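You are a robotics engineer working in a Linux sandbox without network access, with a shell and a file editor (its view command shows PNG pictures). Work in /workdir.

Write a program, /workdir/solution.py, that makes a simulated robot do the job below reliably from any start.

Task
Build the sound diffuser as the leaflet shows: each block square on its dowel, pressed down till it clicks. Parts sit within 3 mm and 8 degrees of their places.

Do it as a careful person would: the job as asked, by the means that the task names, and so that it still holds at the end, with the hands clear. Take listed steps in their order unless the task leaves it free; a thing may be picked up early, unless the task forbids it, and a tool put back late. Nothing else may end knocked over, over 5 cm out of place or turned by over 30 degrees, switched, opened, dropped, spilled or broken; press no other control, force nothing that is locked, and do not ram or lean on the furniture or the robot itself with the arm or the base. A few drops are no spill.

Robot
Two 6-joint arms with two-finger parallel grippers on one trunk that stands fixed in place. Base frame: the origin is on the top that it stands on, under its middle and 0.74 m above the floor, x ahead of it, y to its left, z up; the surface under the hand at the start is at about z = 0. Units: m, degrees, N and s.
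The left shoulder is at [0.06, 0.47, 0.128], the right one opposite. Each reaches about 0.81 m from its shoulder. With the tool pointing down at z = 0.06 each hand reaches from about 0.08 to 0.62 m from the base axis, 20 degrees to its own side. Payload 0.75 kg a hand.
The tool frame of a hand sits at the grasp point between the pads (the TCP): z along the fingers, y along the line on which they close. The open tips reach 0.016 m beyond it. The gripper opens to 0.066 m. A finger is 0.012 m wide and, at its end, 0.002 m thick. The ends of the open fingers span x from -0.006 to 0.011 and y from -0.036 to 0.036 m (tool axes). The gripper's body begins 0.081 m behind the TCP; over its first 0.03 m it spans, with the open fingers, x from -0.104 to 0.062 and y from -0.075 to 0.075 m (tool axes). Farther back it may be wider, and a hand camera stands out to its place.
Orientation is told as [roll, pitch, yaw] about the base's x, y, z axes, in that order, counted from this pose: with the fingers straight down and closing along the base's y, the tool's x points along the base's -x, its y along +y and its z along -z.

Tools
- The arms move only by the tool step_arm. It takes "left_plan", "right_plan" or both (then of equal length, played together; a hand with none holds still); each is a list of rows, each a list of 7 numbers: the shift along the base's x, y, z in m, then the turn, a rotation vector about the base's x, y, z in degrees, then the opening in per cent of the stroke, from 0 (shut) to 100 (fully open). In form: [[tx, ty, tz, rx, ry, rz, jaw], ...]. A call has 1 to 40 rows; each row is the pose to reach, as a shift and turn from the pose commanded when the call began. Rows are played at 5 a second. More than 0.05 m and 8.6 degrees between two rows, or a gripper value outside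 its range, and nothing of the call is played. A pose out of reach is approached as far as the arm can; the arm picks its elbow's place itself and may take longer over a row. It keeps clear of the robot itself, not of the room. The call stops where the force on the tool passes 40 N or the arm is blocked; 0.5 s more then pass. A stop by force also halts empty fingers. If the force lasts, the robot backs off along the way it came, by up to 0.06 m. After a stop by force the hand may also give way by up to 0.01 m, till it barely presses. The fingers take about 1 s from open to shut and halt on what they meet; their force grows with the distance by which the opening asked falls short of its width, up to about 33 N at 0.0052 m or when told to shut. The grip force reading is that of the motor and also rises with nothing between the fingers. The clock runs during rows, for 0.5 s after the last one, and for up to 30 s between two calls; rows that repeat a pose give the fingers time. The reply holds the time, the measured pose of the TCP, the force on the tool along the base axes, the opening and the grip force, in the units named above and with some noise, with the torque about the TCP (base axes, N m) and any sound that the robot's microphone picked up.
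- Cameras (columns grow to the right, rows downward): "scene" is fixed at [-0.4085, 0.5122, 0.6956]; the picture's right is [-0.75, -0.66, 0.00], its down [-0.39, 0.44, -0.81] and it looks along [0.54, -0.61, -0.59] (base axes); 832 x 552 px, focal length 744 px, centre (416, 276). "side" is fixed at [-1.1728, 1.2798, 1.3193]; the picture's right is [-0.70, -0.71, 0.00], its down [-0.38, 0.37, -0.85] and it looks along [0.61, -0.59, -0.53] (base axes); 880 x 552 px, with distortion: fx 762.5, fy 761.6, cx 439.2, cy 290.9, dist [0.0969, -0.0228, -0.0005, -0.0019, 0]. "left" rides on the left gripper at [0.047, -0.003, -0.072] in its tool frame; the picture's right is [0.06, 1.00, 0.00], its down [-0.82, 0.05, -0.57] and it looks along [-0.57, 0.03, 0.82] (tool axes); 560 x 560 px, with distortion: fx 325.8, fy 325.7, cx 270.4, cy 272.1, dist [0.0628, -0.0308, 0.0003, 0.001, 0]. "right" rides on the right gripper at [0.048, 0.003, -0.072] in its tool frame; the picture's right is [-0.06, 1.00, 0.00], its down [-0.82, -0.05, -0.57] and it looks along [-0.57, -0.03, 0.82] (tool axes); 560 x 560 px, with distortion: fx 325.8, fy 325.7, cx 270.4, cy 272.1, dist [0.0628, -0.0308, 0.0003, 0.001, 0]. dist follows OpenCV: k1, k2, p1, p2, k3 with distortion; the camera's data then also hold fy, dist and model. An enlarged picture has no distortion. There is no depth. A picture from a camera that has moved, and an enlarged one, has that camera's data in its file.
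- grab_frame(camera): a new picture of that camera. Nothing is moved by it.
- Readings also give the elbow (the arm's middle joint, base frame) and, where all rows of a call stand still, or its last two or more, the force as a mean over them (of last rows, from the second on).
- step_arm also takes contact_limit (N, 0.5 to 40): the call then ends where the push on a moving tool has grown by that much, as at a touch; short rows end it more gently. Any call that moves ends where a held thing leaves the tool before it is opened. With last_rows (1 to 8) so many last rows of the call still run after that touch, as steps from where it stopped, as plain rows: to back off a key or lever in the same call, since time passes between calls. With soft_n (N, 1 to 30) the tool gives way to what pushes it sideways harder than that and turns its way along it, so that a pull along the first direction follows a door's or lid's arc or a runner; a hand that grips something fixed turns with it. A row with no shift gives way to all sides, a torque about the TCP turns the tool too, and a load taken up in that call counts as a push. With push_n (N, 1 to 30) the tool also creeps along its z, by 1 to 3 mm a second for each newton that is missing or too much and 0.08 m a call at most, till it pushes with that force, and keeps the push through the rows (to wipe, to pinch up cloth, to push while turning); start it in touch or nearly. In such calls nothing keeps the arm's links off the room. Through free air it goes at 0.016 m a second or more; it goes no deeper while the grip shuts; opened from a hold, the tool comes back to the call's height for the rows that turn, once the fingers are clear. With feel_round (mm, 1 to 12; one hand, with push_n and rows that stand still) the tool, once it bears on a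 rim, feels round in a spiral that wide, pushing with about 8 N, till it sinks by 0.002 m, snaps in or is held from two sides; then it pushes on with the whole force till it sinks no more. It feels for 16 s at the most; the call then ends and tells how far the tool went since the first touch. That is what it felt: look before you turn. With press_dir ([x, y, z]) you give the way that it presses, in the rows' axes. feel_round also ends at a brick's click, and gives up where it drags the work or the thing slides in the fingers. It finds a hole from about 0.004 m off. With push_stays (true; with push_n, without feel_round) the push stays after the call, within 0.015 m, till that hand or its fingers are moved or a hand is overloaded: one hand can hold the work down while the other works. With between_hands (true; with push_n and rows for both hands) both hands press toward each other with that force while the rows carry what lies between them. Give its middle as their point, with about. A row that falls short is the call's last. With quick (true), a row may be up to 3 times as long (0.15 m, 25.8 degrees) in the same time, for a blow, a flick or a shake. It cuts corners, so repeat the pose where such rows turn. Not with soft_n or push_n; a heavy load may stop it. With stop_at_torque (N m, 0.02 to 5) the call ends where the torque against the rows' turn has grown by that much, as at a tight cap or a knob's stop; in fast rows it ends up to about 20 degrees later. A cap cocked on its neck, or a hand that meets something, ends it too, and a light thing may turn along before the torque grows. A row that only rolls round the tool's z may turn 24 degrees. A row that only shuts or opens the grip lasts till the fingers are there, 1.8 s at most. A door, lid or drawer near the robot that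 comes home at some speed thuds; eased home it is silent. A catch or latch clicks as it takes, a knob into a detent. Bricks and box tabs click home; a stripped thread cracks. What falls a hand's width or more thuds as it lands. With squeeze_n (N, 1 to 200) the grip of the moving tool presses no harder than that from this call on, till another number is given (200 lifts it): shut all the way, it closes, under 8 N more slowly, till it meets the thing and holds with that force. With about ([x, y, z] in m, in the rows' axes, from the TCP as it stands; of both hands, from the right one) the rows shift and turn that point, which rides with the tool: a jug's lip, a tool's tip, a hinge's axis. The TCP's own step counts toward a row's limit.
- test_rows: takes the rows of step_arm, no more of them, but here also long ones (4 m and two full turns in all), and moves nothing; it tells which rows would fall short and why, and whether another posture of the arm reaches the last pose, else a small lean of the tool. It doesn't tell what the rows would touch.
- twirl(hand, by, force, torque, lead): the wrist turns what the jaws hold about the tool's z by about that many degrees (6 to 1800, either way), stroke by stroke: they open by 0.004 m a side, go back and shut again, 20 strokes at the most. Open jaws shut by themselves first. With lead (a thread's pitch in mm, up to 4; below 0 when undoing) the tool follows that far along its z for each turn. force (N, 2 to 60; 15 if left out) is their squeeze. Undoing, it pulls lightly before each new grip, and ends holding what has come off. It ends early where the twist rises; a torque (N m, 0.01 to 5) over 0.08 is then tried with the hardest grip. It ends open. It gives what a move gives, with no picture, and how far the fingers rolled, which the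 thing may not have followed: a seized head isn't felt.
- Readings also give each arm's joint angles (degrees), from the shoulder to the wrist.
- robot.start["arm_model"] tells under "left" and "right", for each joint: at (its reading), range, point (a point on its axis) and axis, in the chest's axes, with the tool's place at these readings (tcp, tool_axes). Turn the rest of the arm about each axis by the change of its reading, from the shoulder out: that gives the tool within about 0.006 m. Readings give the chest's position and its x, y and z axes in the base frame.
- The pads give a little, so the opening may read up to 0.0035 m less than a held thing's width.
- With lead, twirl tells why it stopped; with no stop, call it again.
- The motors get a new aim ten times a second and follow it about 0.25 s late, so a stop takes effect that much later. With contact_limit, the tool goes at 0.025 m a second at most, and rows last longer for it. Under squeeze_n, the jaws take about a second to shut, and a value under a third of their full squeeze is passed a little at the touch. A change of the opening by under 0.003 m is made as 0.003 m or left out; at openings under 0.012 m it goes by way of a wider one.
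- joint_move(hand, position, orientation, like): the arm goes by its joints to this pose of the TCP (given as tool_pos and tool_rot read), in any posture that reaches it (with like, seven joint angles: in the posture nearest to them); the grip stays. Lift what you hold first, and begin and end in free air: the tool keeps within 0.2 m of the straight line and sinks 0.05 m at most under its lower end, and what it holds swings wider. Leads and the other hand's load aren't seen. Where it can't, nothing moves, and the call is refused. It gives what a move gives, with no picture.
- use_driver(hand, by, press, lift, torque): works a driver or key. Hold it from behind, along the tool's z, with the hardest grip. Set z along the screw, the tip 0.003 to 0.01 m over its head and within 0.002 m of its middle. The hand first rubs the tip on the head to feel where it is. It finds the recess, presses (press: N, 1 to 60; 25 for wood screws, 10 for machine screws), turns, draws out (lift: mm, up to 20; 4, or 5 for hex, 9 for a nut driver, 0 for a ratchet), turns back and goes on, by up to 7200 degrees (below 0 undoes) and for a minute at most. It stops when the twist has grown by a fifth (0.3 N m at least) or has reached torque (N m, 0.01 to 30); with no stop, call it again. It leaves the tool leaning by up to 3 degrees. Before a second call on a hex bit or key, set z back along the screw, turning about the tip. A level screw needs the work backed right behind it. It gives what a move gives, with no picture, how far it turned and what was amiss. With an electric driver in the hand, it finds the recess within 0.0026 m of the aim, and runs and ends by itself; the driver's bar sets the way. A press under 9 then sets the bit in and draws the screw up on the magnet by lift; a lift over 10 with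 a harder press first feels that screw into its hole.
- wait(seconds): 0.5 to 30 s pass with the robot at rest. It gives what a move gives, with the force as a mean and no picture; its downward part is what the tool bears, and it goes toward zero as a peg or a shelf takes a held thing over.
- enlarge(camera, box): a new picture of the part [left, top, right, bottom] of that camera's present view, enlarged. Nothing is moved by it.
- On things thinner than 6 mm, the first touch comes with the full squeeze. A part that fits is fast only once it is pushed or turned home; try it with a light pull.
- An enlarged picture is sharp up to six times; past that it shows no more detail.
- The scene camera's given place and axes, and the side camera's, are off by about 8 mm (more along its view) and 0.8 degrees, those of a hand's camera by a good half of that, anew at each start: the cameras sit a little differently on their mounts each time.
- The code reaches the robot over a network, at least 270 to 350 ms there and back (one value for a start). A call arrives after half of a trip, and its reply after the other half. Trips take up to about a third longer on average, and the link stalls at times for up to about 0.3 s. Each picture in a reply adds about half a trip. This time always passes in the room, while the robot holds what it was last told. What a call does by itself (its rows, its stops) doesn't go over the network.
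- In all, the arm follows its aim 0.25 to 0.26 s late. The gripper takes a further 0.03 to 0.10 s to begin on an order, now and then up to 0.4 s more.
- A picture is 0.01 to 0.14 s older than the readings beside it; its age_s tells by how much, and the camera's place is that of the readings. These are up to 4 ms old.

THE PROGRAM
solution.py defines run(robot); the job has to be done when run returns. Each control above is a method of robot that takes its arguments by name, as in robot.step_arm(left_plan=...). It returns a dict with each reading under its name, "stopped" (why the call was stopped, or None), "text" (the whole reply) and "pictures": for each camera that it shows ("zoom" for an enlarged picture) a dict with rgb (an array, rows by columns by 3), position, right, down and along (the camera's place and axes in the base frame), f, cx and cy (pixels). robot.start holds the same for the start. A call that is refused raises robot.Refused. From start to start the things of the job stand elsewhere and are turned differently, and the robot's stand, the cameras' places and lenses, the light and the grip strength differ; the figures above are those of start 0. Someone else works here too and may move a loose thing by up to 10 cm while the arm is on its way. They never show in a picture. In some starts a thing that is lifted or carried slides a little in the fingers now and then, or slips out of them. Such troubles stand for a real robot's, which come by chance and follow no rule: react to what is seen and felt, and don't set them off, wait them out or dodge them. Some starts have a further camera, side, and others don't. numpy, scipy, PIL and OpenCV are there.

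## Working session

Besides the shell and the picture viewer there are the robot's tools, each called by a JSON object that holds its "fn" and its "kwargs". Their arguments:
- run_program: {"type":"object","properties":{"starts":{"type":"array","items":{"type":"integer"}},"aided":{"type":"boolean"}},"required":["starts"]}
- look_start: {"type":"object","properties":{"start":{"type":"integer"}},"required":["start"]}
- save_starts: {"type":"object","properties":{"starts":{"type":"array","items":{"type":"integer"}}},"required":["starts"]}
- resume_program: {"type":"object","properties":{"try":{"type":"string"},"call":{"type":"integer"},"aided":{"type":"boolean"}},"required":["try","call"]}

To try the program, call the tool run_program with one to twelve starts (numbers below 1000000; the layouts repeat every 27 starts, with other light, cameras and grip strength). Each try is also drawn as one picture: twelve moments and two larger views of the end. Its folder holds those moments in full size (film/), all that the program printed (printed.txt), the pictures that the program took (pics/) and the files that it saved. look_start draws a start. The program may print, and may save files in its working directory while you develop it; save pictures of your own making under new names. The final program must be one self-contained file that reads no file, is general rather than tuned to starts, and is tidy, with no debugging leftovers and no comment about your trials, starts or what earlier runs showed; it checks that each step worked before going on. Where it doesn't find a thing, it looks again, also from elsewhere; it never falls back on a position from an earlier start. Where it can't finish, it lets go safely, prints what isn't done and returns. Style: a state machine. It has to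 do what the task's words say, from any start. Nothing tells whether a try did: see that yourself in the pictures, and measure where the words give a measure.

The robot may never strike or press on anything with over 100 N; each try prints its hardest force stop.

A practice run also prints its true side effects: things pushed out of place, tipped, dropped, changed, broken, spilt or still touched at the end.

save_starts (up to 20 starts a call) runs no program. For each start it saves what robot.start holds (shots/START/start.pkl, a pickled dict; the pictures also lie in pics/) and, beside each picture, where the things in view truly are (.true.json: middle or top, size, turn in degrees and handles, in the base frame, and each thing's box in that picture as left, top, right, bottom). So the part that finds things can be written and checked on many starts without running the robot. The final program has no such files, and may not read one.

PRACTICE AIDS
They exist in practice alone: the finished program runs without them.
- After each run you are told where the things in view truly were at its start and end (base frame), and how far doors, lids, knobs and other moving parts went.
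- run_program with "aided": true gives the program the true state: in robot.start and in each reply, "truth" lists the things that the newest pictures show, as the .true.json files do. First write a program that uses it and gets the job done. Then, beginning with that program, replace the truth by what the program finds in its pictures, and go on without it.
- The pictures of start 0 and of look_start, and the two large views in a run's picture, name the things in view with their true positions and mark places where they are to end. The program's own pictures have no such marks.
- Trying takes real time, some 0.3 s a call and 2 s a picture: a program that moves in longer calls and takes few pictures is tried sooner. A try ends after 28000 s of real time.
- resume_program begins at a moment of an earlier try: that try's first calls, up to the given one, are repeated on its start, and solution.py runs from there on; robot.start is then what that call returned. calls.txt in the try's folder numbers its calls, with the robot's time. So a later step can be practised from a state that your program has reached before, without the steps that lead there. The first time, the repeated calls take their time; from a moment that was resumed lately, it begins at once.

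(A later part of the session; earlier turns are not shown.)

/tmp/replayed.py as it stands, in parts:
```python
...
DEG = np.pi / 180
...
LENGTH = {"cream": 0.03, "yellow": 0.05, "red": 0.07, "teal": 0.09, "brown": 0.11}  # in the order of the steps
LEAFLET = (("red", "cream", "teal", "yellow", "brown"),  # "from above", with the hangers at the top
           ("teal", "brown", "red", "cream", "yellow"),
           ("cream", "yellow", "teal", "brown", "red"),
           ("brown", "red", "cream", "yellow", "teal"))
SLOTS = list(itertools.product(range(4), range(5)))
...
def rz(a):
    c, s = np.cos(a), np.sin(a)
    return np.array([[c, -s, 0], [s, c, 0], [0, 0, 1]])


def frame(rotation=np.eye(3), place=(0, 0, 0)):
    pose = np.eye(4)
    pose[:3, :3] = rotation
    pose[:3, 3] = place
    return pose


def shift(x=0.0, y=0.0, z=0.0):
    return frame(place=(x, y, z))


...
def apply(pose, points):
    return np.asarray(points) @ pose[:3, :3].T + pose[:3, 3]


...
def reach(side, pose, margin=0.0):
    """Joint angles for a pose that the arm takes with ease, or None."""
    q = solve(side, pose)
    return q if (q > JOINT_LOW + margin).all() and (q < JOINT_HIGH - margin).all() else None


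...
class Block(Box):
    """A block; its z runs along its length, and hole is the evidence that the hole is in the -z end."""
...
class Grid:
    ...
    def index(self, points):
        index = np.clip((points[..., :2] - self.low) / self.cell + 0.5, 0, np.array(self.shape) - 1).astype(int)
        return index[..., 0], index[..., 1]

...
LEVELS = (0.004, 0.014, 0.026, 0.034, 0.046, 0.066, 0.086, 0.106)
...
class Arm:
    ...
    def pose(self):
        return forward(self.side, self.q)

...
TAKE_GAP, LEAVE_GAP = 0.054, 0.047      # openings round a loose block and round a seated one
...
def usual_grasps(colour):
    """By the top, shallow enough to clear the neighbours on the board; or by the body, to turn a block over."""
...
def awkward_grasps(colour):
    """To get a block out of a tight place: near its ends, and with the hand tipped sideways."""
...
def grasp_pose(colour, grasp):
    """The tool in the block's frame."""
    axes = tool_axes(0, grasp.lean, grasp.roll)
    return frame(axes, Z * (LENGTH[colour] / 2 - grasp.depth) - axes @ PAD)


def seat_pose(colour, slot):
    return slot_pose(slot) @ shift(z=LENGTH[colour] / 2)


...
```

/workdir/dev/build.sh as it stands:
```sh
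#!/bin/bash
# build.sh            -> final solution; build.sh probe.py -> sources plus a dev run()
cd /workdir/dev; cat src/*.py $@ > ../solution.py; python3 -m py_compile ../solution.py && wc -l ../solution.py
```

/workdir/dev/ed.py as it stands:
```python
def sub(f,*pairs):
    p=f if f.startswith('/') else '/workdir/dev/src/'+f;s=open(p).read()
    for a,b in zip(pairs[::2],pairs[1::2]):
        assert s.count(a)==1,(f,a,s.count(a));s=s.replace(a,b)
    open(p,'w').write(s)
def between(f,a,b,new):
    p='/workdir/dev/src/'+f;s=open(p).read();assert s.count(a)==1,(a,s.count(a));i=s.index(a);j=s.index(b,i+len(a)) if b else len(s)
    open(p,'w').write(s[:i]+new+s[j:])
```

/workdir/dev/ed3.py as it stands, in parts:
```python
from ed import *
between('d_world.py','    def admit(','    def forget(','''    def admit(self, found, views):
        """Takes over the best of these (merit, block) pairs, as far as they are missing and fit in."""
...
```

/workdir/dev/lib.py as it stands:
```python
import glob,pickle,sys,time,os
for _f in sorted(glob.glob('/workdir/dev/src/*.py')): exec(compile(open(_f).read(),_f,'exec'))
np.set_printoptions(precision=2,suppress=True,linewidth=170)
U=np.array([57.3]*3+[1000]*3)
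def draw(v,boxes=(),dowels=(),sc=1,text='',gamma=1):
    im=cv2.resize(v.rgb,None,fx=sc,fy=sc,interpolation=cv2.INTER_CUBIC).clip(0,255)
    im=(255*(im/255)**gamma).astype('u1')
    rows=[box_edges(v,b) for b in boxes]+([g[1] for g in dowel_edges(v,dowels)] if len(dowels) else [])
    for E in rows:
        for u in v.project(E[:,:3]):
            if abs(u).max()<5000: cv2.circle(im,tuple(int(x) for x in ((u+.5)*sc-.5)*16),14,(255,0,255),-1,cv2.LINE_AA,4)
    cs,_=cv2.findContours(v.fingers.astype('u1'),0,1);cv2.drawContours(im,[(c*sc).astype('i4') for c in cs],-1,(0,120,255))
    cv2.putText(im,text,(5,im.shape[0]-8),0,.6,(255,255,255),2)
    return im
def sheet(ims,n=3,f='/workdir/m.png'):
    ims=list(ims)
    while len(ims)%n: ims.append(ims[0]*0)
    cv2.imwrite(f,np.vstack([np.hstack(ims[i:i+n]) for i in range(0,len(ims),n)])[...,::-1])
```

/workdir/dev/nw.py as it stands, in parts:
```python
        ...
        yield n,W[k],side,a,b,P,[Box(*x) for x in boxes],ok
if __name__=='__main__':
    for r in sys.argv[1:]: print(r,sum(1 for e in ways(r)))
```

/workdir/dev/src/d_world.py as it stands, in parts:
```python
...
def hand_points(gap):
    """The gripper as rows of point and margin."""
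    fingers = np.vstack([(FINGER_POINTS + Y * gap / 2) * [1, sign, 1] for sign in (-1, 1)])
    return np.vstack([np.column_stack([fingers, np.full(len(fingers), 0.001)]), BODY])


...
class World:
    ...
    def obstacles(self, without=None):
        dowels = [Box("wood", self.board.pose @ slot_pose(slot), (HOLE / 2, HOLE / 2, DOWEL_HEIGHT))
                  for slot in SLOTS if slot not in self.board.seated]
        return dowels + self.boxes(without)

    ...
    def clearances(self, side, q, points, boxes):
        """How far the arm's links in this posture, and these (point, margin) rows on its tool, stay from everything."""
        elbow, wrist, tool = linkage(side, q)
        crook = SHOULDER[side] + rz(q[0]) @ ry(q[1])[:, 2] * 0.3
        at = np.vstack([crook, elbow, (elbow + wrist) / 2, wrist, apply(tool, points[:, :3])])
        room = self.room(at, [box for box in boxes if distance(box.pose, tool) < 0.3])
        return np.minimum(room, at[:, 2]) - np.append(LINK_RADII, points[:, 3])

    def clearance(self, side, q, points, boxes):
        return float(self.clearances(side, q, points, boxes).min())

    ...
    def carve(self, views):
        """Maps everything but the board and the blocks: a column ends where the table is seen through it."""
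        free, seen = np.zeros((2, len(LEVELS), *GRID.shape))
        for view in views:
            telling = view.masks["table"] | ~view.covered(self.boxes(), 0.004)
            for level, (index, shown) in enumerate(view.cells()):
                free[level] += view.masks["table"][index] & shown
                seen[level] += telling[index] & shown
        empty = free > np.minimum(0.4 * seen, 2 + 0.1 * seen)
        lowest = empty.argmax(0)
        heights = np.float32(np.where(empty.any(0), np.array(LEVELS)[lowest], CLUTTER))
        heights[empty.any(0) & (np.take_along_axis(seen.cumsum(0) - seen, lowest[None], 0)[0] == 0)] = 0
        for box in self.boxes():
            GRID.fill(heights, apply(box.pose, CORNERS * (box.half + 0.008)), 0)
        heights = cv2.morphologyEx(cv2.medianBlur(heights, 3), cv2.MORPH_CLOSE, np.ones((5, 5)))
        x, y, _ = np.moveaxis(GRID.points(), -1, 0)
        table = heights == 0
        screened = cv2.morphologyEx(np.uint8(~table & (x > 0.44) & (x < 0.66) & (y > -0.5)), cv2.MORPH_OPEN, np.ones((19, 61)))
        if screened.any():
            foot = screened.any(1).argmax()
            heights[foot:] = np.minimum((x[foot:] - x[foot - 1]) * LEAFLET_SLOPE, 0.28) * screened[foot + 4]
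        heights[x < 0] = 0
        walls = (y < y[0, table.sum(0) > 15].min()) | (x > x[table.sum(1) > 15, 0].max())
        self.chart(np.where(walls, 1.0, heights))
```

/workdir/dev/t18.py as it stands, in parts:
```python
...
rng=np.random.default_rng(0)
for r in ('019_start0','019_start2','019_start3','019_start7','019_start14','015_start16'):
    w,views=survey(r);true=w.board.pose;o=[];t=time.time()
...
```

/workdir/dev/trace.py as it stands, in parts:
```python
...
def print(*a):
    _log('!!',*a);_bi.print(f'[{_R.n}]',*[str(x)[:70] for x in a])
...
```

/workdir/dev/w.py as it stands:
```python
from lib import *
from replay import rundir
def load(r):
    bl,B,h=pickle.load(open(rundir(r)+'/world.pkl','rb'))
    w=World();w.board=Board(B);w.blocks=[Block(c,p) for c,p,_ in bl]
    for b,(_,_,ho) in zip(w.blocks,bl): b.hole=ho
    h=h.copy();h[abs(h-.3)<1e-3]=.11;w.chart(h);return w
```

```bash
cd /workdir/dev; cat > t19.py <<'E'
from w import *
def why(r,colour,xy):
    w=load(r);b=min((b for b in w.blocks if b.colour==colour),key=lambda b:np.linalg.norm(b.pose[:2,3]-xy))
    order=list(LENGTH);w.blocks=[x for x in w.blocks if x is b or order.index(x.colour)>order.index(colour)]
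    for s in SLOTS:
        c=LEAFLET[s[0]][s[1]]
        if order.index(c)<order.index(colour): w.board.seated[s]=Block(c,seat_pose(c,s))
    print(r,b.pose[:3,3],b.pose[:3,2]);out=[];P=hand_points(TAKE_GAP);boxes=w.obstacles(b)
    for side,g in usual_grasps(colour)+awkward_grasps(colour):
        if g.by_top: continue
        for k in range(4):
            tool=b.pose@frame(rz(k*np.pi/2))@grasp_pose(colour,g)
            if tool[2,2]<.05 and abs(tool[2,1])<.72 and (q:=reach(side,tool)) is not None and reach(side,shift(z=.04)@tool) is not None:
                c=w.clearances(side,q,P,boxes);i=c.argmin();out.append((round(c[i]*1e3,1),side,round(g.lean/DEG),round(g.roll/DEG),round(g.depth*1e3),i if i<4 else (P[i-4,:3]*1e3).round(),(apply(tool,P[i-4,:3])*1e3).round(),round(w.clearance(side,q,P,[])*1e3)))
    for o in sorted(out,key=lambda o:-o[0])[:5]: print('  ',*o)
    return w
if __name__=='__main__':
  why('019_start0','teal',(.48,-.01));why('019_start2','red',(.11,-.34));why('019_start3','brown',(.49,-.06))
E
python3 t19.py; python3 - <<'E'
import json,glob
for s in (0,2,3):
    d=json.load(open(glob.glob(f'/workdir/shots/{s}/pics/*scene.true.json')[0]))
    print(s,[ (x.get('name'),x.get('middle') or x.get('top'),x.get('size')) for x in (d if isinstance(d,list) else d.get('things',[])) if 'block' not in x.get('name','')])
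E
```

```text
019_start0 [ 0.48 -0.    0.02] [-0.05 -1.    0.  ]
   0.3 right -75 0 12 [16. 37. -4.] [445. -56.  30.] 2
   -0.2 right -75 -9 12 [ 18.  39. -10.] [440. -57.  30.] 4
   -0.3 right 60 9 12 [-31.  51. -79.] [ 515. -115.   89.] 0
   -0.4 right 75 18 12 [ 32.  52. -45.] [515. -27.  96.] 0
   -0.6 right -75 -18 12 [ 22.  42. -19.] [432. -60.  29.] 3
019_start2 [ 0.11 -0.34  0.02] [-0.91  0.42  0.  ]
   0.4 right 45 18 12 [ 31.  76. -79.] [  17. -349.  118.] 0
   -0.1 right -45 -18 12 [11. 30. 16.] [  98. -308.    1.] 0
   -3.2 right -30 -18 12 [ 65.  10. -75.] [   9. -256.    2.] -3
   -6.2 right 135 18 58 [-14.  39. -10.] [ 127. -384.   51.] -6
   -6.5 right -135 -18 58 [ 22. -42. -19.] [ 128. -385.   63.] -7
019_start3 [ 0.49 -0.06  0.02] [-0.42 -0.91 -0.  ]
   6.3 right 75 9 12 [ -6. -30.  16.] [445. -90.   7.] 6
   5.7 right 60 9 12 [ -6. -30.  16.] [446. -88.   7.] 6
   5.0 right -75 -9 12 [11. 30. 16.] [443. -94.   6.] 5
   4.9 right 45 0 12 [-20. -46. -27.] [ 413. -118.   31.] 9
   3.2 right -60 -9 12 [11. 30. 16.] [444. -92.   4.] 3
0 [('dowel board', None, [0.22, 0.218, 0.039])]
2 [('dowel board', None, [0.22, 0.218, 0.039])]
3 [('dowel board', None, [0.22, 0.218, 0.039])]
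```

```bash
cd /workdir/dev; cat > ed4.py <<'E'
from ed import *
sub('d_world.py','''            foot = screened.any(1).argmax()
''','''            foot = screened.any(1).argmax()
            heights[foot - 7:foot][heights[foot - 7:foot] > LEVELS[-1]] = 0
''')
E
python3 ed4.py; cat stop.py; ./build.sh stop.py trace.py; (for i in $(seq 1 120); do free -m | awk '/Mem/{print $3}'; sleep 5; done > /tmp/mem.txt &)
```

```text
_STOP='study'
1779 ../solution.py
```

{"fn": "run_program", "kwargs": {"starts": [1,4,5,6,8,9,10,11,12,13,15,17]}}

```text
start 1: the program ran to its end; ended at 180 s after 69 calls; force stops 0; side effects: none; picture: runs/020_start1/film.png
truly, at the start (base frame, m): dowel board middle [0.237, 0.036, 0.02], turned 91.0 degrees; cream block middle [0.315, 0.222, 0.015], turned -83.0 degrees; cream block middle [0.149, -0.176, 0.015], turned -39.0 degrees; cream block middle [0.178, 0.229, 0.015], turned 150.0 degrees; cream block middle [0.397, -0.081, 0.015], turned 31.0 degrees; yellow block middle [0.476, -0.358, 0.019], turned -8.0 degrees; yellow block middle [0.097, 0.26, 0.019], turned 153.0 degrees; yellow block middle [0.494, -0.08, 0.019], turned 177.0 degrees; yellow block middle [0.488, 0.177, 0.019], turned 0.0 degrees; red block middle [0.393, -0.199, 0.019], turned -106.0 degrees; red block middle [0.137, -0.252, 0.019], turned 179.0 degrees; red block middle [0.236, -0.37, 0.019], turned -85.0 degrees; red block middle [0.495, 0.354, 0.019], turned -144.0 degrees; teal block middle [0.478, 0.083, 0.019], turned -86.0 degrees; teal block middle [0.403, 0.257, 0.019], turned -159.0 degrees; teal block middle [0.449, -0.49, 0.019], turned -162.0 degrees
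truly, at the end (base frame, m): dowel board middle [0.237, 0.036, 0.02], turned 91.0 degrees; cream block middle [0.315, 0.222, 0.015], turned -83.0 degrees; cream block middle [0.149, -0.176, 0.015], turned -39.0 degrees; cream block middle [0.178, 0.229, 0.015], turned 150.0 degrees; cream block middle [0.397, -0.081, 0.015], turned 31.0 degrees; yellow block middle [0.476, -0.358, 0.019], turned -8.0 degrees; yellow block middle [0.097, 0.26, 0.019], turned 153.0 degrees; yellow block middle [0.494, -0.08, 0.019], turned 177.0 degrees; yellow block middle [0.488, 0.177, 0.019], turned 0.0 degrees; red block middle [0.393, -0.199, 0.019], turned -106.0 degrees; red block middle [0.137, -0.252, 0.019], turned 179.0 degrees; red block middle [0.236, -0.37, 0.019], turned -85.0 degrees; red block middle [0.495, 0.354, 0.019], turned -144.0 degrees; teal block middle [0.478, 0.083, 0.019], turned -86.0 degrees; teal block middle [0.403, 0.257, 0.019], turned -159.0 degrees; teal block middle [0.449, -0.49, 0.019], turned -162.0 degrees
seated 0 cpu 19

start 4: the program ran to its end; ended at 170 s after 68 calls; force stops 0; side effects: none; picture: runs/020_start4/film.png
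truly, at the start (base frame, m): dowel board middle [0.286, 0.06, 0.02], turned -90.0 degrees; cream block middle [0.383, 0.318, 0.015], turned -29.0 degrees; cream block middle [0.438, -0.157, 0.015], turned 109.0 degrees; cream block middle [0.201, 0.325, 0.015], turned 36.0 degrees; cream block middle [0.154, -0.352, 0.015], turned -152.0 degrees; yellow block middle [0.267, -0.315, 0.019], turned -171.0 degrees; yellow block middle [0.061, 0.248, 0.019], turned -99.0 degrees; yellow block middle [0.303, -0.135, 0.019], turned -42.0 degrees; yellow block middle [0.417, 0.226, 0.019], turned -7.0 degrees; red block middle [0.114, -0.001, 0.019], turned 147.0 degrees; red block middle [0.326, -0.209, 0.019], turned 1.0 degrees; red block middle [0.432, -0.331, 0.019], turned 100.0 degrees; red block middle [0.27, 0.25, 0.019], turned -11.0 degrees; teal block middle [0.427, -0.249, 0.019], turned -155.0 degrees; teal block middle [0.086, 0.14, 0.019], turned 134.0 degrees; teal block middle [0.114, -0.267, 0.019], turned -160.0 degrees
truly, at the end (base frame, m): dowel board middle [0.286, 0.06, 0.02], turned -90.0 degrees; cream block middle [0.383, 0.318, 0.015], turned -29.0 degrees; cream block middle [0.438, -0.157, 0.015], turned 109.0 degrees; cream block middle [0.201, 0.325, 0.015], turned 36.0 degrees; cream block middle [0.154, -0.352, 0.015], turned -152.0 degrees; yellow block middle [0.267, -0.315, 0.019], turned -171.0 degrees; yellow block middle [0.061, 0.248, 0.019], turned -99.0 degrees; yellow block middle [0.303, -0.135, 0.019], turned -42.0 degrees; yellow block middle [0.417, 0.226, 0.019], turned -7.0 degrees; red block middle [0.114, -0.001, 0.019], turned 147.0 degrees; red block middle [0.326, -0.209, 0.019], turned 1.0 degrees; red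 block middle [0.432, -0.331, 0.019], turned 100.0 degrees; red block middle [0.27, 0.25, 0.019], turned -11.0 degrees; teal block middle [0.427, -0.249, 0.019], turned -155.0 degrees; teal block middle [0.086, 0.14, 0.019], turned 134.0 degrees; teal block middle [0.114, -0.267, 0.019], turned -160.0 degrees
seated 0 cpu 18

start 5: the program ran to its end; ended at 167 s after 67 calls; force stops 0; side effects: none; picture: runs/020_start5/film.png
truly, at the start (base frame, m): dowel board middle [0.336, 0.06, 0.02], turned -90.0 degrees; cream block middle [0.103, 0.279, 0.015], turned 73.0 degrees; cream block middle [0.264, -0.225, 0.015], turned -53.0 degrees; cream block middle [0.381, 0.288, 0.015], turned 105.0 degrees; cream block middle [0.156, 0.004, 0.015], turned -127.0 degrees; yellow block middle [0.068, -0.14, 0.019], turned 125.0 degrees; yellow block middle [0.451, 0.245, 0.019], turned -21.0 degrees; yellow block middle [0.153, -0.151, 0.019], turned 83.0 degrees; yellow block middle [0.227, 0.26, 0.019], turned -15.0 degrees; red block middle [0.321, -0.11, 0.019], turned 51.0 degrees; red block middle [0.342, -0.434, 0.019], turned 4.0 degrees; red block middle [0.457, -0.363, 0.019], turned 36.0 degrees; red block middle [0.164, 0.111, 0.019], turned 3.0 degrees; teal block middle [0.116, -0.245, 0.019], turned 117.0 degrees; teal block middle [0.502, 0.41, 0.019], turned -154.0 degrees; teal block middle [0.431, -0.248, 0.019], turned -32.0 degrees
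truly, at the end (base frame, m): dowel board middle [0.336, 0.06, 0.02], turned -90.0 degrees; cream block middle [0.103, 0.279, 0.015], turned 73.0 degrees; cream block middle [0.264, -0.225, 0.015], turned -53.0 degrees; cream block middle [0.381, 0.288, 0.015], turned 105.0 degrees; cream block middle [0.156, 0.004, 0.015], turned -127.0 degrees; yellow block middle [0.068, -0.14, 0.019], turned 125.0 degrees; yellow block middle [0.451, 0.245, 0.019], turned -21.0 degrees; yellow block middle [0.153, -0.151, 0.019], turned 83.0 degrees; yellow block middle [0.227, 0.26, 0.019], turned -15.0 degrees; red block middle [0.321, -0.11, 0.019], turned 51.0 degrees; red block middle [0.342, -0.434, 0.019], turned 4.0 degrees; red block middle [0.457, -0.363, 0.019], turned 36.0 degrees; red block middle [0.164, 0.111, 0.019], turned 3.0 degrees; teal block middle [0.116, -0.245, 0.019], turned 117.0 degrees; teal block middle [0.502, 0.41, 0.019], turned -154.0 degrees; teal block middle [0.431, -0.248, 0.019], turned -32.0 degrees
seated 0 cpu 19

start 6: the program ran to its end; ended at 164 s after 68 calls; force stops 0; side effects: none; picture: runs/020_start6/film.png
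truly, at the start (base frame, m): dowel board middle [0.286, 0.01, 0.02], turned -90.0 degrees; cream block middle [0.544, 0.276, 0.015], turned -47.0 degrees; cream block middle [0.221, -0.469, 0.015], turned -62.0 degrees; cream block middle [0.359, 0.283, 0.015], turned 89.0 degrees; cream block middle [0.256, -0.328, 0.015], turned 64.0 degrees; yellow block middle [0.365, -0.483, 0.019], turned -27.0 degrees; yellow block middle [0.13, 0.217, 0.019], turned -143.0 degrees; yellow block middle [0.106, -0.029, 0.019], turned -62.0 degrees; yellow block middle [0.12, 0.129, 0.019], turned 77.0 degrees; red block middle [0.468, -0.455, 0.019], turned 19.0 degrees; red block middle [0.408, -0.155, 0.019], turned 158.0 degrees; red block middle [0.129, -0.266, 0.019], turned -40.0 degrees; red block middle [0.035, 0.223, 0.019], turned -143.0 degrees; teal block middle [0.245, -0.22, 0.019], turned -172.0 degrees; teal block middle [0.442, -0.06, 0.019], turned -95.0 degrees; teal block middle [0.038, -0.258, 0.019], turned 68.0 degrees
truly, at the end (base frame, m): dowel board middle [0.286, 0.01, 0.02], turned -90.0 degrees; cream block middle [0.544, 0.276, 0.015], turned -47.0 degrees; cream block middle [0.221, -0.469, 0.015], turned -62.0 degrees; cream block middle [0.359, 0.283, 0.015], turned 89.0 degrees; cream block middle [0.256, -0.328, 0.015], turned 64.0 degrees; yellow block middle [0.365, -0.483, 0.019], turned -27.0 degrees; yellow block middle [0.13, 0.217, 0.019], turned -143.0 degrees; yellow block middle [0.106, -0.029, 0.019], turned -62.0 degrees; yellow block middle [0.12, 0.129, 0.019], turned 77.0 degrees; red block middle [0.468, -0.455, 0.019], turned 19.0 degrees; red block middle [0.408, -0.155, 0.019], turned 158.0 degrees; red block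 middle [0.129, -0.266, 0.019], turned -40.0 degrees; red block middle [0.035, 0.223, 0.019], turned -143.0 degrees; teal block middle [0.245, -0.22, 0.019], turned -172.0 degrees; teal block middle [0.442, -0.06, 0.019], turned -95.0 degrees; teal block middle [0.038, -0.258, 0.019], turned 68.0 degrees
seated 0 cpu 18

start 8: the program ran to its end; ended at 177 s after 71 calls; force stops 0; side effects: none; picture: runs/020_start8/film.png
truly, at the start (base frame, m): dowel board middle [0.336, 0.01, 0.02], turned -90.0 degrees; cream block middle [0.264, 0.276, 0.015], turned -87.0 degrees; cream block middle [0.123, 0.169, 0.015], turned 16.0 degrees; cream block middle [0.18, 0.252, 0.015], turned -180.0 degrees; cream block middle [0.373, -0.383, 0.015], turned -47.0 degrees; yellow block middle [0.271, -0.246, 0.019], turned 58.0 degrees; yellow block middle [0.118, -0.055, 0.019], turned 25.0 degrees; yellow block middle [0.146, -0.17, 0.019], turned -176.0 degrees; yellow block middle [0.562, 0.27, 0.019], turned 160.0 degrees; red block middle [0.137, -0.312, 0.019], turned 97.0 degrees; red block middle [0.22, -0.148, 0.019], turned -101.0 degrees; red block middle [0.305, -0.454, 0.019], turned 102.0 degrees; red block middle [0.404, 0.226, 0.019], turned 62.0 degrees; teal block middle [0.608, -0.342, 0.019], turned 31.0 degrees; teal block middle [0.116, 0.023, 0.019], turned 19.0 degrees; teal block middle [0.486, -0.016, 0.019], turned 47.0 degrees
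truly, at the end (base frame, m): dowel board middle [0.336, 0.01, 0.02], turned -90.0 degrees; cream block middle [0.264, 0.276, 0.015], turned -87.0 degrees; cream block middle [0.123, 0.169, 0.015], turned 16.0 degrees; cream block middle [0.18, 0.252, 0.015], turned -180.0 degrees; cream block middle [0.373, -0.383, 0.015], turned -47.0 degrees; yellow block middle [0.271, -0.246, 0.019], turned 58.0 degrees; yellow block middle [0.118, -0.055, 0.019], turned 25.0 degrees; yellow block middle [0.146, -0.17, 0.019], turned -176.0 degrees; yellow block middle [0.562, 0.27, 0.019], turned 160.0 degrees; red block middle [0.137, -0.312, 0.019], turned 97.0 degrees; red block middle [0.22, -0.148, 0.019], turned -101.0 degrees; red block middle [0.305, -0.454, 0.019], turned 102.0 degrees; red block middle [0.404, 0.226, 0.019], turned 62.0 degrees; teal block middle [0.608, -0.342, 0.019], turned 31.0 degrees; teal block middle [0.116, 0.023, 0.019], turned 19.0 degrees; teal block middle [0.486, -0.016, 0.019], turned 47.0 degrees
seated 0 cpu 19

start 9: the program ran to its end; ended at 161 s after 68 calls; force stops 0; side effects: none; picture: runs/020_start9/film.png
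truly, at the start (base frame, m): dowel board middle [0.336, 0.01, 0.02], turned -90.0 degrees; cream block middle [0.489, 0.084, 0.015], turned -15.0 degrees; cream block middle [0.171, -0.387, 0.015], turned 73.0 degrees; cream block middle [0.408, 0.166, 0.015], turned 26.0 degrees; cream block middle [0.163, -0.044, 0.015], turned 30.0 degrees; yellow block middle [0.269, -0.476, 0.019], turned -78.0 degrees; yellow block middle [0.437, 0.284, 0.019], turned 91.0 degrees; yellow block middle [0.159, -0.216, 0.019], turned -72.0 degrees; yellow block middle [0.154, 0.058, 0.019], turned 124.0 degrees; red block middle [0.418, -0.346, 0.019], turned 152.0 degrees; red block middle [0.317, -0.352, 0.019], turned 26.0 degrees; red block middle [0.38, -0.444, 0.019], turned 122.0 degrees; red block middle [0.156, 0.296, 0.019], turned 112.0 degrees; teal block middle [0.249, -0.263, 0.019], turned 62.0 degrees; teal block middle [0.607, 0.306, 0.019], turned 143.0 degrees; teal block middle [0.053, -0.15, 0.019], turned 13.0 degrees
truly, at the end (base frame, m): dowel board middle [0.336, 0.01, 0.02], turned -90.0 degrees; cream block middle [0.489, 0.084, 0.015], turned -15.0 degrees; cream block middle [0.171, -0.387, 0.015], turned 73.0 degrees; cream block middle [0.408, 0.166, 0.015], turned 26.0 degrees; cream block middle [0.163, -0.044, 0.015], turned 30.0 degrees; yellow block middle [0.269, -0.476, 0.019], turned -78.0 degrees; yellow block middle [0.437, 0.284, 0.019], turned 91.0 degrees; yellow block middle [0.159, -0.216, 0.019], turned -72.0 degrees; yellow block middle [0.154, 0.058, 0.019], turned 124.0 degrees; red block middle [0.418, -0.346, 0.019], turned 152.0 degrees; red block middle [0.317, -0.352, 0.019], turned 26.0 degrees; red block middle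 [0.38, -0.444, 0.019], turned 122.0 degrees; red block middle [0.156, 0.296, 0.019], turned 112.0 degrees; teal block middle [0.249, -0.263, 0.019], turned 62.0 degrees; teal block middle [0.607, 0.306, 0.019], turned 143.0 degrees; teal block middle [0.053, -0.15, 0.019], turned 13.0 degrees
seated 0 cpu 19

start 10: the program ran to its end; ended at 175 s after 69 calls; force stops 0; side effects: none; picture: runs/020_start10/film.png
truly, at the start (base frame, m): dowel board middle [0.336, 0.01, 0.02], turned -90.0 degrees; cream block middle [0.489, -0.024, 0.015], turned -43.0 degrees; cream block middle [0.156, 0.034, 0.015], turned -94.0 degrees; cream block middle [0.089, 0.035, 0.015], turned -10.0 degrees; cream block middle [0.397, -0.272, 0.015], turned 116.0 degrees; yellow block middle [0.148, -0.149, 0.019], turned -28.0 degrees; yellow block middle [0.301, 0.219, 0.019], turned -21.0 degrees; yellow block middle [0.4, -0.168, 0.019], turned -119.0 degrees; yellow block middle [0.347, 0.304, 0.019], turned -169.0 degrees; red block middle [0.324, -0.291, 0.019], turned -72.0 degrees; red block middle [0.047, -0.258, 0.019], turned -56.0 degrees; red block middle [0.175, -0.339, 0.019], turned 100.0 degrees; red block middle [0.161, -0.069, 0.019], turned -43.0 degrees; teal block middle [0.461, -0.408, 0.019], turned -53.0 degrees; teal block middle [0.206, 0.179, 0.019], turned -13.0 degrees; teal block middle [0.313, -0.388, 0.019], turned 132.0 degrees
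truly, at the end (base frame, m): dowel board middle [0.336, 0.01, 0.02], turned -90.0 degrees; cream block middle [0.489, -0.024, 0.015], turned -43.0 degrees; cream block middle [0.156, 0.034, 0.015], turned -94.0 degrees; cream block middle [0.089, 0.035, 0.015], turned -10.0 degrees; cream block middle [0.397, -0.272, 0.015], turned 116.0 degrees; yellow block middle [0.148, -0.149, 0.019], turned -28.0 degrees; yellow block middle [0.301, 0.219, 0.019], turned -21.0 degrees; yellow block middle [0.4, -0.168, 0.019], turned -119.0 degrees; yellow block middle [0.347, 0.304, 0.019], turned -169.0 degrees; red block middle [0.324, -0.291, 0.019], turned -72.0 degrees; red block middle [0.047, -0.258, 0.019], turned -56.0 degrees; red block middle [0.175, -0.339, 0.019], turned 100.0 degrees; red block middle [0.161, -0.069, 0.019], turned -43.0 degrees; teal block middle [0.461, -0.408, 0.019], turned -53.0 degrees; teal block middle [0.206, 0.179, 0.019], turned -13.0 degrees; teal block middle [0.313, -0.388, 0.019], turned 132.0 degrees
seated 0 cpu 18

start 11: the program ran to its end; ended at 172 s after 68 calls; force stops 0; side effects: none; picture: runs/020_start11/film.png
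truly, at the start (base frame, m): dowel board middle [0.336, 0.06, 0.02], turned -90.0 degrees; cream block middle [0.114, 0.358, 0.015], turned -108.0 degrees; cream block middle [0.183, -0.24, 0.015], turned 136.0 degrees; cream block middle [0.306, 0.352, 0.015], turned 93.0 degrees; cream block middle [0.243, -0.173, 0.015], turned 88.0 degrees; yellow block middle [0.133, -0.057, 0.019], turned -115.0 degrees; yellow block middle [0.154, 0.185, 0.019], turned -146.0 degrees; yellow block middle [0.313, -0.222, 0.019], turned -87.0 degrees; yellow block middle [0.475, 0.251, 0.019], turned -147.0 degrees; red block middle [0.324, -0.122, 0.019], turned 87.0 degrees; red block middle [0.242, -0.38, 0.019], turned -159.0 degrees; red block middle [0.419, -0.236, 0.019], turned -146.0 degrees; red block middle [0.533, 0.351, 0.019], turned -127.0 degrees; teal block middle [0.462, -0.102, 0.019], turned 127.0 degrees; teal block middle [0.16, 0.062, 0.019], turned -116.0 degrees; teal block middle [0.404, -0.318, 0.019], turned -2.0 degrees
truly, at the end (base frame, m): dowel board middle [0.336, 0.06, 0.02], turned -90.0 degrees; cream block middle [0.114, 0.358, 0.015], turned -108.0 degrees; cream block middle [0.183, -0.24, 0.015], turned 136.0 degrees; cream block middle [0.306, 0.352, 0.015], turned 93.0 degrees; cream block middle [0.243, -0.173, 0.015], turned 88.0 degrees; yellow block middle [0.133, -0.057, 0.019], turned -115.0 degrees; yellow block middle [0.154, 0.185, 0.019], turned -146.0 degrees; yellow block middle [0.313, -0.222, 0.019], turned -87.0 degrees; yellow block middle [0.475, 0.251, 0.019], turned -147.0 degrees; red block middle [0.324, -0.122, 0.019], turned 87.0 degrees; red block middle [0.242, -0.38, 0.019], turned -159.0 degrees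; red block middle [0.419, -0.236, 0.019], turned -146.0 degrees; red block middle [0.533, 0.351, 0.019], turned -127.0 degrees; teal block middle [0.462, -0.102, 0.019], turned 127.0 degrees; teal block middle [0.16, 0.062, 0.019], turned -116.0 degrees; teal block middle [0.404, -0.318, 0.019], turned -2.0 degrees
seated 0 cpu 19

start 12: the program ran to its end; ended at 154 s after 65 calls; force stops 0; side effects: none; picture: runs/020_start12/film.png
truly, at the start (base frame, m): dowel board middle [0.377, 0.066, 0.02], turned -97.0 degrees; cream block middle [0.491, 0.236, 0.015], turned -18.0 degrees; cream block middle [0.204, 0.065, 0.015], turned 62.0 degrees; cream block middle [0.206, 0.155, 0.015], turned 170.0 degrees; cream block middle [0.103, -0.073, 0.015], turned 55.0 degrees; yellow block middle [0.481, -0.313, 0.019], turned -156.0 degrees; yellow block middle [0.1, 0.274, 0.019], turned -44.0 degrees; yellow block middle [0.186, -0.022, 0.019], turned -21.0 degrees; yellow block middle [0.218, 0.321, 0.019], turned -139.0 degrees; red block middle [0.063, -0.226, 0.019], turned 0.0 degrees; red block middle [0.228, -0.394, 0.019], turned -147.0 degrees; red block middle [0.076, -0.32, 0.019], turned -159.0 degrees; red block middle [0.407, 0.266, 0.019], turned -133.0 degrees; teal block middle [0.362, -0.137, 0.019], turned 39.0 degrees; teal block middle [0.217, 0.231, 0.019], turned 8.0 degrees; teal block middle [0.482, -0.176, 0.019], turned 65.0 degrees
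truly, at the end (base frame, m): dowel board middle [0.377, 0.066, 0.02], turned -97.0 degrees; cream block middle [0.491, 0.236, 0.015], turned -18.0 degrees; cream block middle [0.204, 0.065, 0.015], turned 62.0 degrees; cream block middle [0.206, 0.155, 0.015], turned 170.0 degrees; cream block middle [0.103, -0.073, 0.015], turned 55.0 degrees; yellow block middle [0.481, -0.313, 0.019], turned -156.0 degrees; yellow block middle [0.1, 0.274, 0.019], turned -44.0 degrees; yellow block middle [0.186, -0.022, 0.019], turned -21.0 degrees; yellow block middle [0.218, 0.321, 0.019], turned -139.0 degrees; red block middle [0.063, -0.226, 0.019], turned 0.0 degrees; red block middle [0.228, -0.394, 0.019], turned -147.0 degrees; red block middle [0.076, -0.32, 0.019], turned -159.0 degrees; red block middle [0.407, 0.266, 0.019], turned -133.0 degrees; teal block middle [0.362, -0.137, 0.019], turned 39.0 degrees; teal block middle [0.217, 0.231, 0.019], turned 8.0 degrees; teal block middle [0.482, -0.176, 0.019], turned 65.0 degrees
seated 0 cpu 19

start 13: the program ran to its end; ended at 163 s after 67 calls; force stops 0; side effects: none; picture: runs/020_start13/film.png
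truly, at the start (base frame, m): dowel board middle [0.374, -0.074, 0.02], turned 97.0 degrees; cream block middle [0.116, 0.173, 0.015], turned 110.0 degrees; cream block middle [0.186, -0.004, 0.015], turned -79.0 degrees; cream block middle [0.476, 0.221, 0.015], turned 52.0 degrees; cream block middle [0.177, -0.135, 0.015], turned -92.0 degrees; yellow block middle [0.34, -0.399, 0.019], turned -94.0 degrees; yellow block middle [0.24, 0.149, 0.019], turned 31.0 degrees; yellow block middle [0.065, -0.302, 0.019], turned 21.0 degrees; yellow block middle [0.346, 0.087, 0.019], turned -178.0 degrees; red block middle [0.086, -0.194, 0.019], turned -143.0 degrees; red block middle [0.209, -0.466, 0.019], turned -137.0 degrees; red block middle [0.183, -0.242, 0.019], turned -69.0 degrees; red block middle [0.466, 0.124, 0.019], turned -46.0 degrees; teal block middle [0.319, -0.259, 0.019], turned -2.0 degrees; teal block middle [0.328, 0.231, 0.019], turned -83.0 degrees; teal block middle [0.428, -0.275, 0.019], turned 47.0 degrees
truly, at the end (base frame, m): dowel board middle [0.374, -0.074, 0.02], turned 97.0 degrees; cream block middle [0.116, 0.173, 0.015], turned 110.0 degrees; cream block middle [0.186, -0.004, 0.015], turned -79.0 degrees; cream block middle [0.476, 0.221, 0.015], turned 52.0 degrees; cream block middle [0.177, -0.135, 0.015], turned -92.0 degrees; yellow block middle [0.34, -0.399, 0.019], turned -94.0 degrees; yellow block middle [0.24, 0.149, 0.019], turned 31.0 degrees; yellow block middle [0.065, -0.302, 0.019], turned 21.0 degrees; yellow block middle [0.346, 0.087, 0.019], turned -178.0 degrees; red block middle [0.086, -0.194, 0.019], turned -143.0 degrees; red block middle [0.209, -0.466, 0.019], turned -137.0 degrees; red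 block middle [0.183, -0.242, 0.019], turned -69.0 degrees; red block middle [0.466, 0.124, 0.019], turned -46.0 degrees; teal block middle [0.319, -0.259, 0.019], turned -2.0 degrees; teal block middle [0.328, 0.231, 0.019], turned -83.0 degrees; teal block middle [0.428, -0.275, 0.019], turned 47.0 degrees
seated 0 cpu 19

start 15: the program ran to its end; ended at 164 s after 66 calls; force stops 0; side effects: none; picture: runs/020_start15/film.png
truly, at the start (base frame, m): dowel board middle [0.372, 0.017, 0.02], turned 89.0 degrees; cream block middle [0.102, 0.037, 0.015], turned -114.0 degrees; cream block middle [0.062, -0.2, 0.015], turned 22.0 degrees; cream block middle [0.31, 0.217, 0.015], turned 61.0 degrees; cream block middle [0.197, -0.305, 0.015], turned -22.0 degrees; yellow block middle [0.337, -0.224, 0.019], turned 127.0 degrees; yellow block middle [0.09, 0.286, 0.019], turned -80.0 degrees; yellow block middle [0.453, -0.276, 0.019], turned -179.0 degrees; yellow block middle [0.427, 0.205, 0.019], turned -7.0 degrees; red block middle [0.086, -0.099, 0.019], turned 93.0 degrees; red block middle [0.259, -0.22, 0.019], turned 91.0 degrees; red block middle [0.241, -0.494, 0.019], turned 65.0 degrees; red block middle [0.232, 0.242, 0.019], turned 71.0 degrees; teal block middle [0.082, -0.293, 0.019], turned 165.0 degrees; teal block middle [0.179, 0.118, 0.019], turned 134.0 degrees; teal block middle [0.178, -0.041, 0.019], turned -162.0 degrees
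truly, at the end (base frame, m): dowel board middle [0.372, 0.017, 0.02], turned 89.0 degrees; cream block middle [0.102, 0.037, 0.015], turned -114.0 degrees; cream block middle [0.062, -0.2, 0.015], turned 22.0 degrees; cream block middle [0.31, 0.217, 0.015], turned 61.0 degrees; cream block middle [0.197, -0.305, 0.015], turned -22.0 degrees; yellow block middle [0.337, -0.224, 0.019], turned 127.0 degrees; yellow block middle [0.09, 0.286, 0.019], turned -80.0 degrees; yellow block middle [0.453, -0.276, 0.019], turned -179.0 degrees; yellow block middle [0.427, 0.205, 0.019], turned -7.0 degrees; red block middle [0.086, -0.099, 0.019], turned 93.0 degrees; red block middle [0.259, -0.22, 0.019], turned 91.0 degrees; red block middle [0.241, -0.494, 0.019], turned 65.0 degrees; red block middle [0.232, 0.242, 0.019], turned 71.0 degrees; teal block middle [0.082, -0.293, 0.019], turned 165.0 degrees; teal block middle [0.179, 0.118, 0.019], turned 134.0 degrees; teal block middle [0.178, -0.041, 0.019], turned -162.0 degrees
seated 0 cpu 19

start 17: the program ran to its end; ended at 180 s after 71 calls; force stops 0; side effects: none; picture: runs/020_start17/film.png
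truly, at the start (base frame, m): dowel board middle [0.286, 0.06, 0.02], turned -90.0 degrees; cream block middle [0.055, 0.297, 0.015], turned 169.0 degrees; cream block middle [0.397, -0.132, 0.015], turned 29.0 degrees; cream block middle [0.424, 0.358, 0.015], turned 91.0 degrees; cream block middle [0.079, 0.063, 0.015], turned -22.0 degrees; yellow block middle [0.012, -0.223, 0.019], turned 9.0 degrees; yellow block middle [0.098, 0.124, 0.019], turned 3.0 degrees; yellow block middle [0.522, -0.314, 0.019], turned 121.0 degrees; yellow block middle [0.172, 0.26, 0.019], turned 85.0 degrees; red block middle [0.125, -0.19, 0.019], turned 152.0 degrees; red block middle [0.057, -0.086, 0.019], turned 20.0 degrees; red block middle [0.198, -0.323, 0.019], turned -139.0 degrees; red block middle [0.447, 0.249, 0.019], turned -111.0 degrees; teal block middle [0.233, -0.154, 0.019], turned -125.0 degrees; teal block middle [0.445, 0.06, 0.019], turned -94.0 degrees; teal block middle [0.381, -0.211, 0.019], turned -153.0 degrees
truly, at the end (base frame, m): dowel board middle [0.286, 0.06, 0.02], turned -90.0 degrees; cream block middle [0.055, 0.297, 0.015], turned 169.0 degrees; cream block middle [0.397, -0.132, 0.015], turned 29.0 degrees; cream block middle [0.424, 0.358, 0.015], turned 91.0 degrees; cream block middle [0.079, 0.063, 0.015], turned -22.0 degrees; yellow block middle [0.012, -0.223, 0.019], turned 9.0 degrees; yellow block middle [0.098, 0.124, 0.019], turned 3.0 degrees; yellow block middle [0.522, -0.314, 0.019], turned 121.0 degrees; yellow block middle [0.172, 0.26, 0.019], turned 85.0 degrees; red block middle [0.125, -0.19, 0.019], turned 152.0 degrees; red block middle [0.057, -0.086, 0.019], turned 20.0 degrees; red block middle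 [0.198, -0.323, 0.019], turned -139.0 degrees; red block middle [0.447, 0.249, 0.019], turned -111.0 degrees; teal block middle [0.233, -0.154, 0.019], turned -125.0 degrees; teal block middle [0.445, 0.06, 0.019], turned -94.0 degrees; teal block middle [0.381, -0.211, 0.019], turned -153.0 degrees
seated 0 cpu 20
```

```bash
cd /workdir; ls; wc -l dev/src/*.py; cat dev/build.sh; tail -3 /tmp/mem.txt
```

```text
__pycache__
dev
m.png
m2.png
pics
runs
shots
solution.py
start0
  185 dev/src/a_base.py
  356 dev/src/b_vision.py
  189 dev/src/c_arm.py
  264 dev/src/d_world.py
  205 dev/src/e_plan.py
  505 dev/src/f_job.py
 1704 total
#!/bin/bash
# build.sh            -> final solution; build.sh probe.py -> sources plus a dev run()
cd /workdir/dev; cat src/*.py $@ > ../solution.py; python3 -m py_compile ../solution.py && wc -l ../solution.py
358
354
352
```

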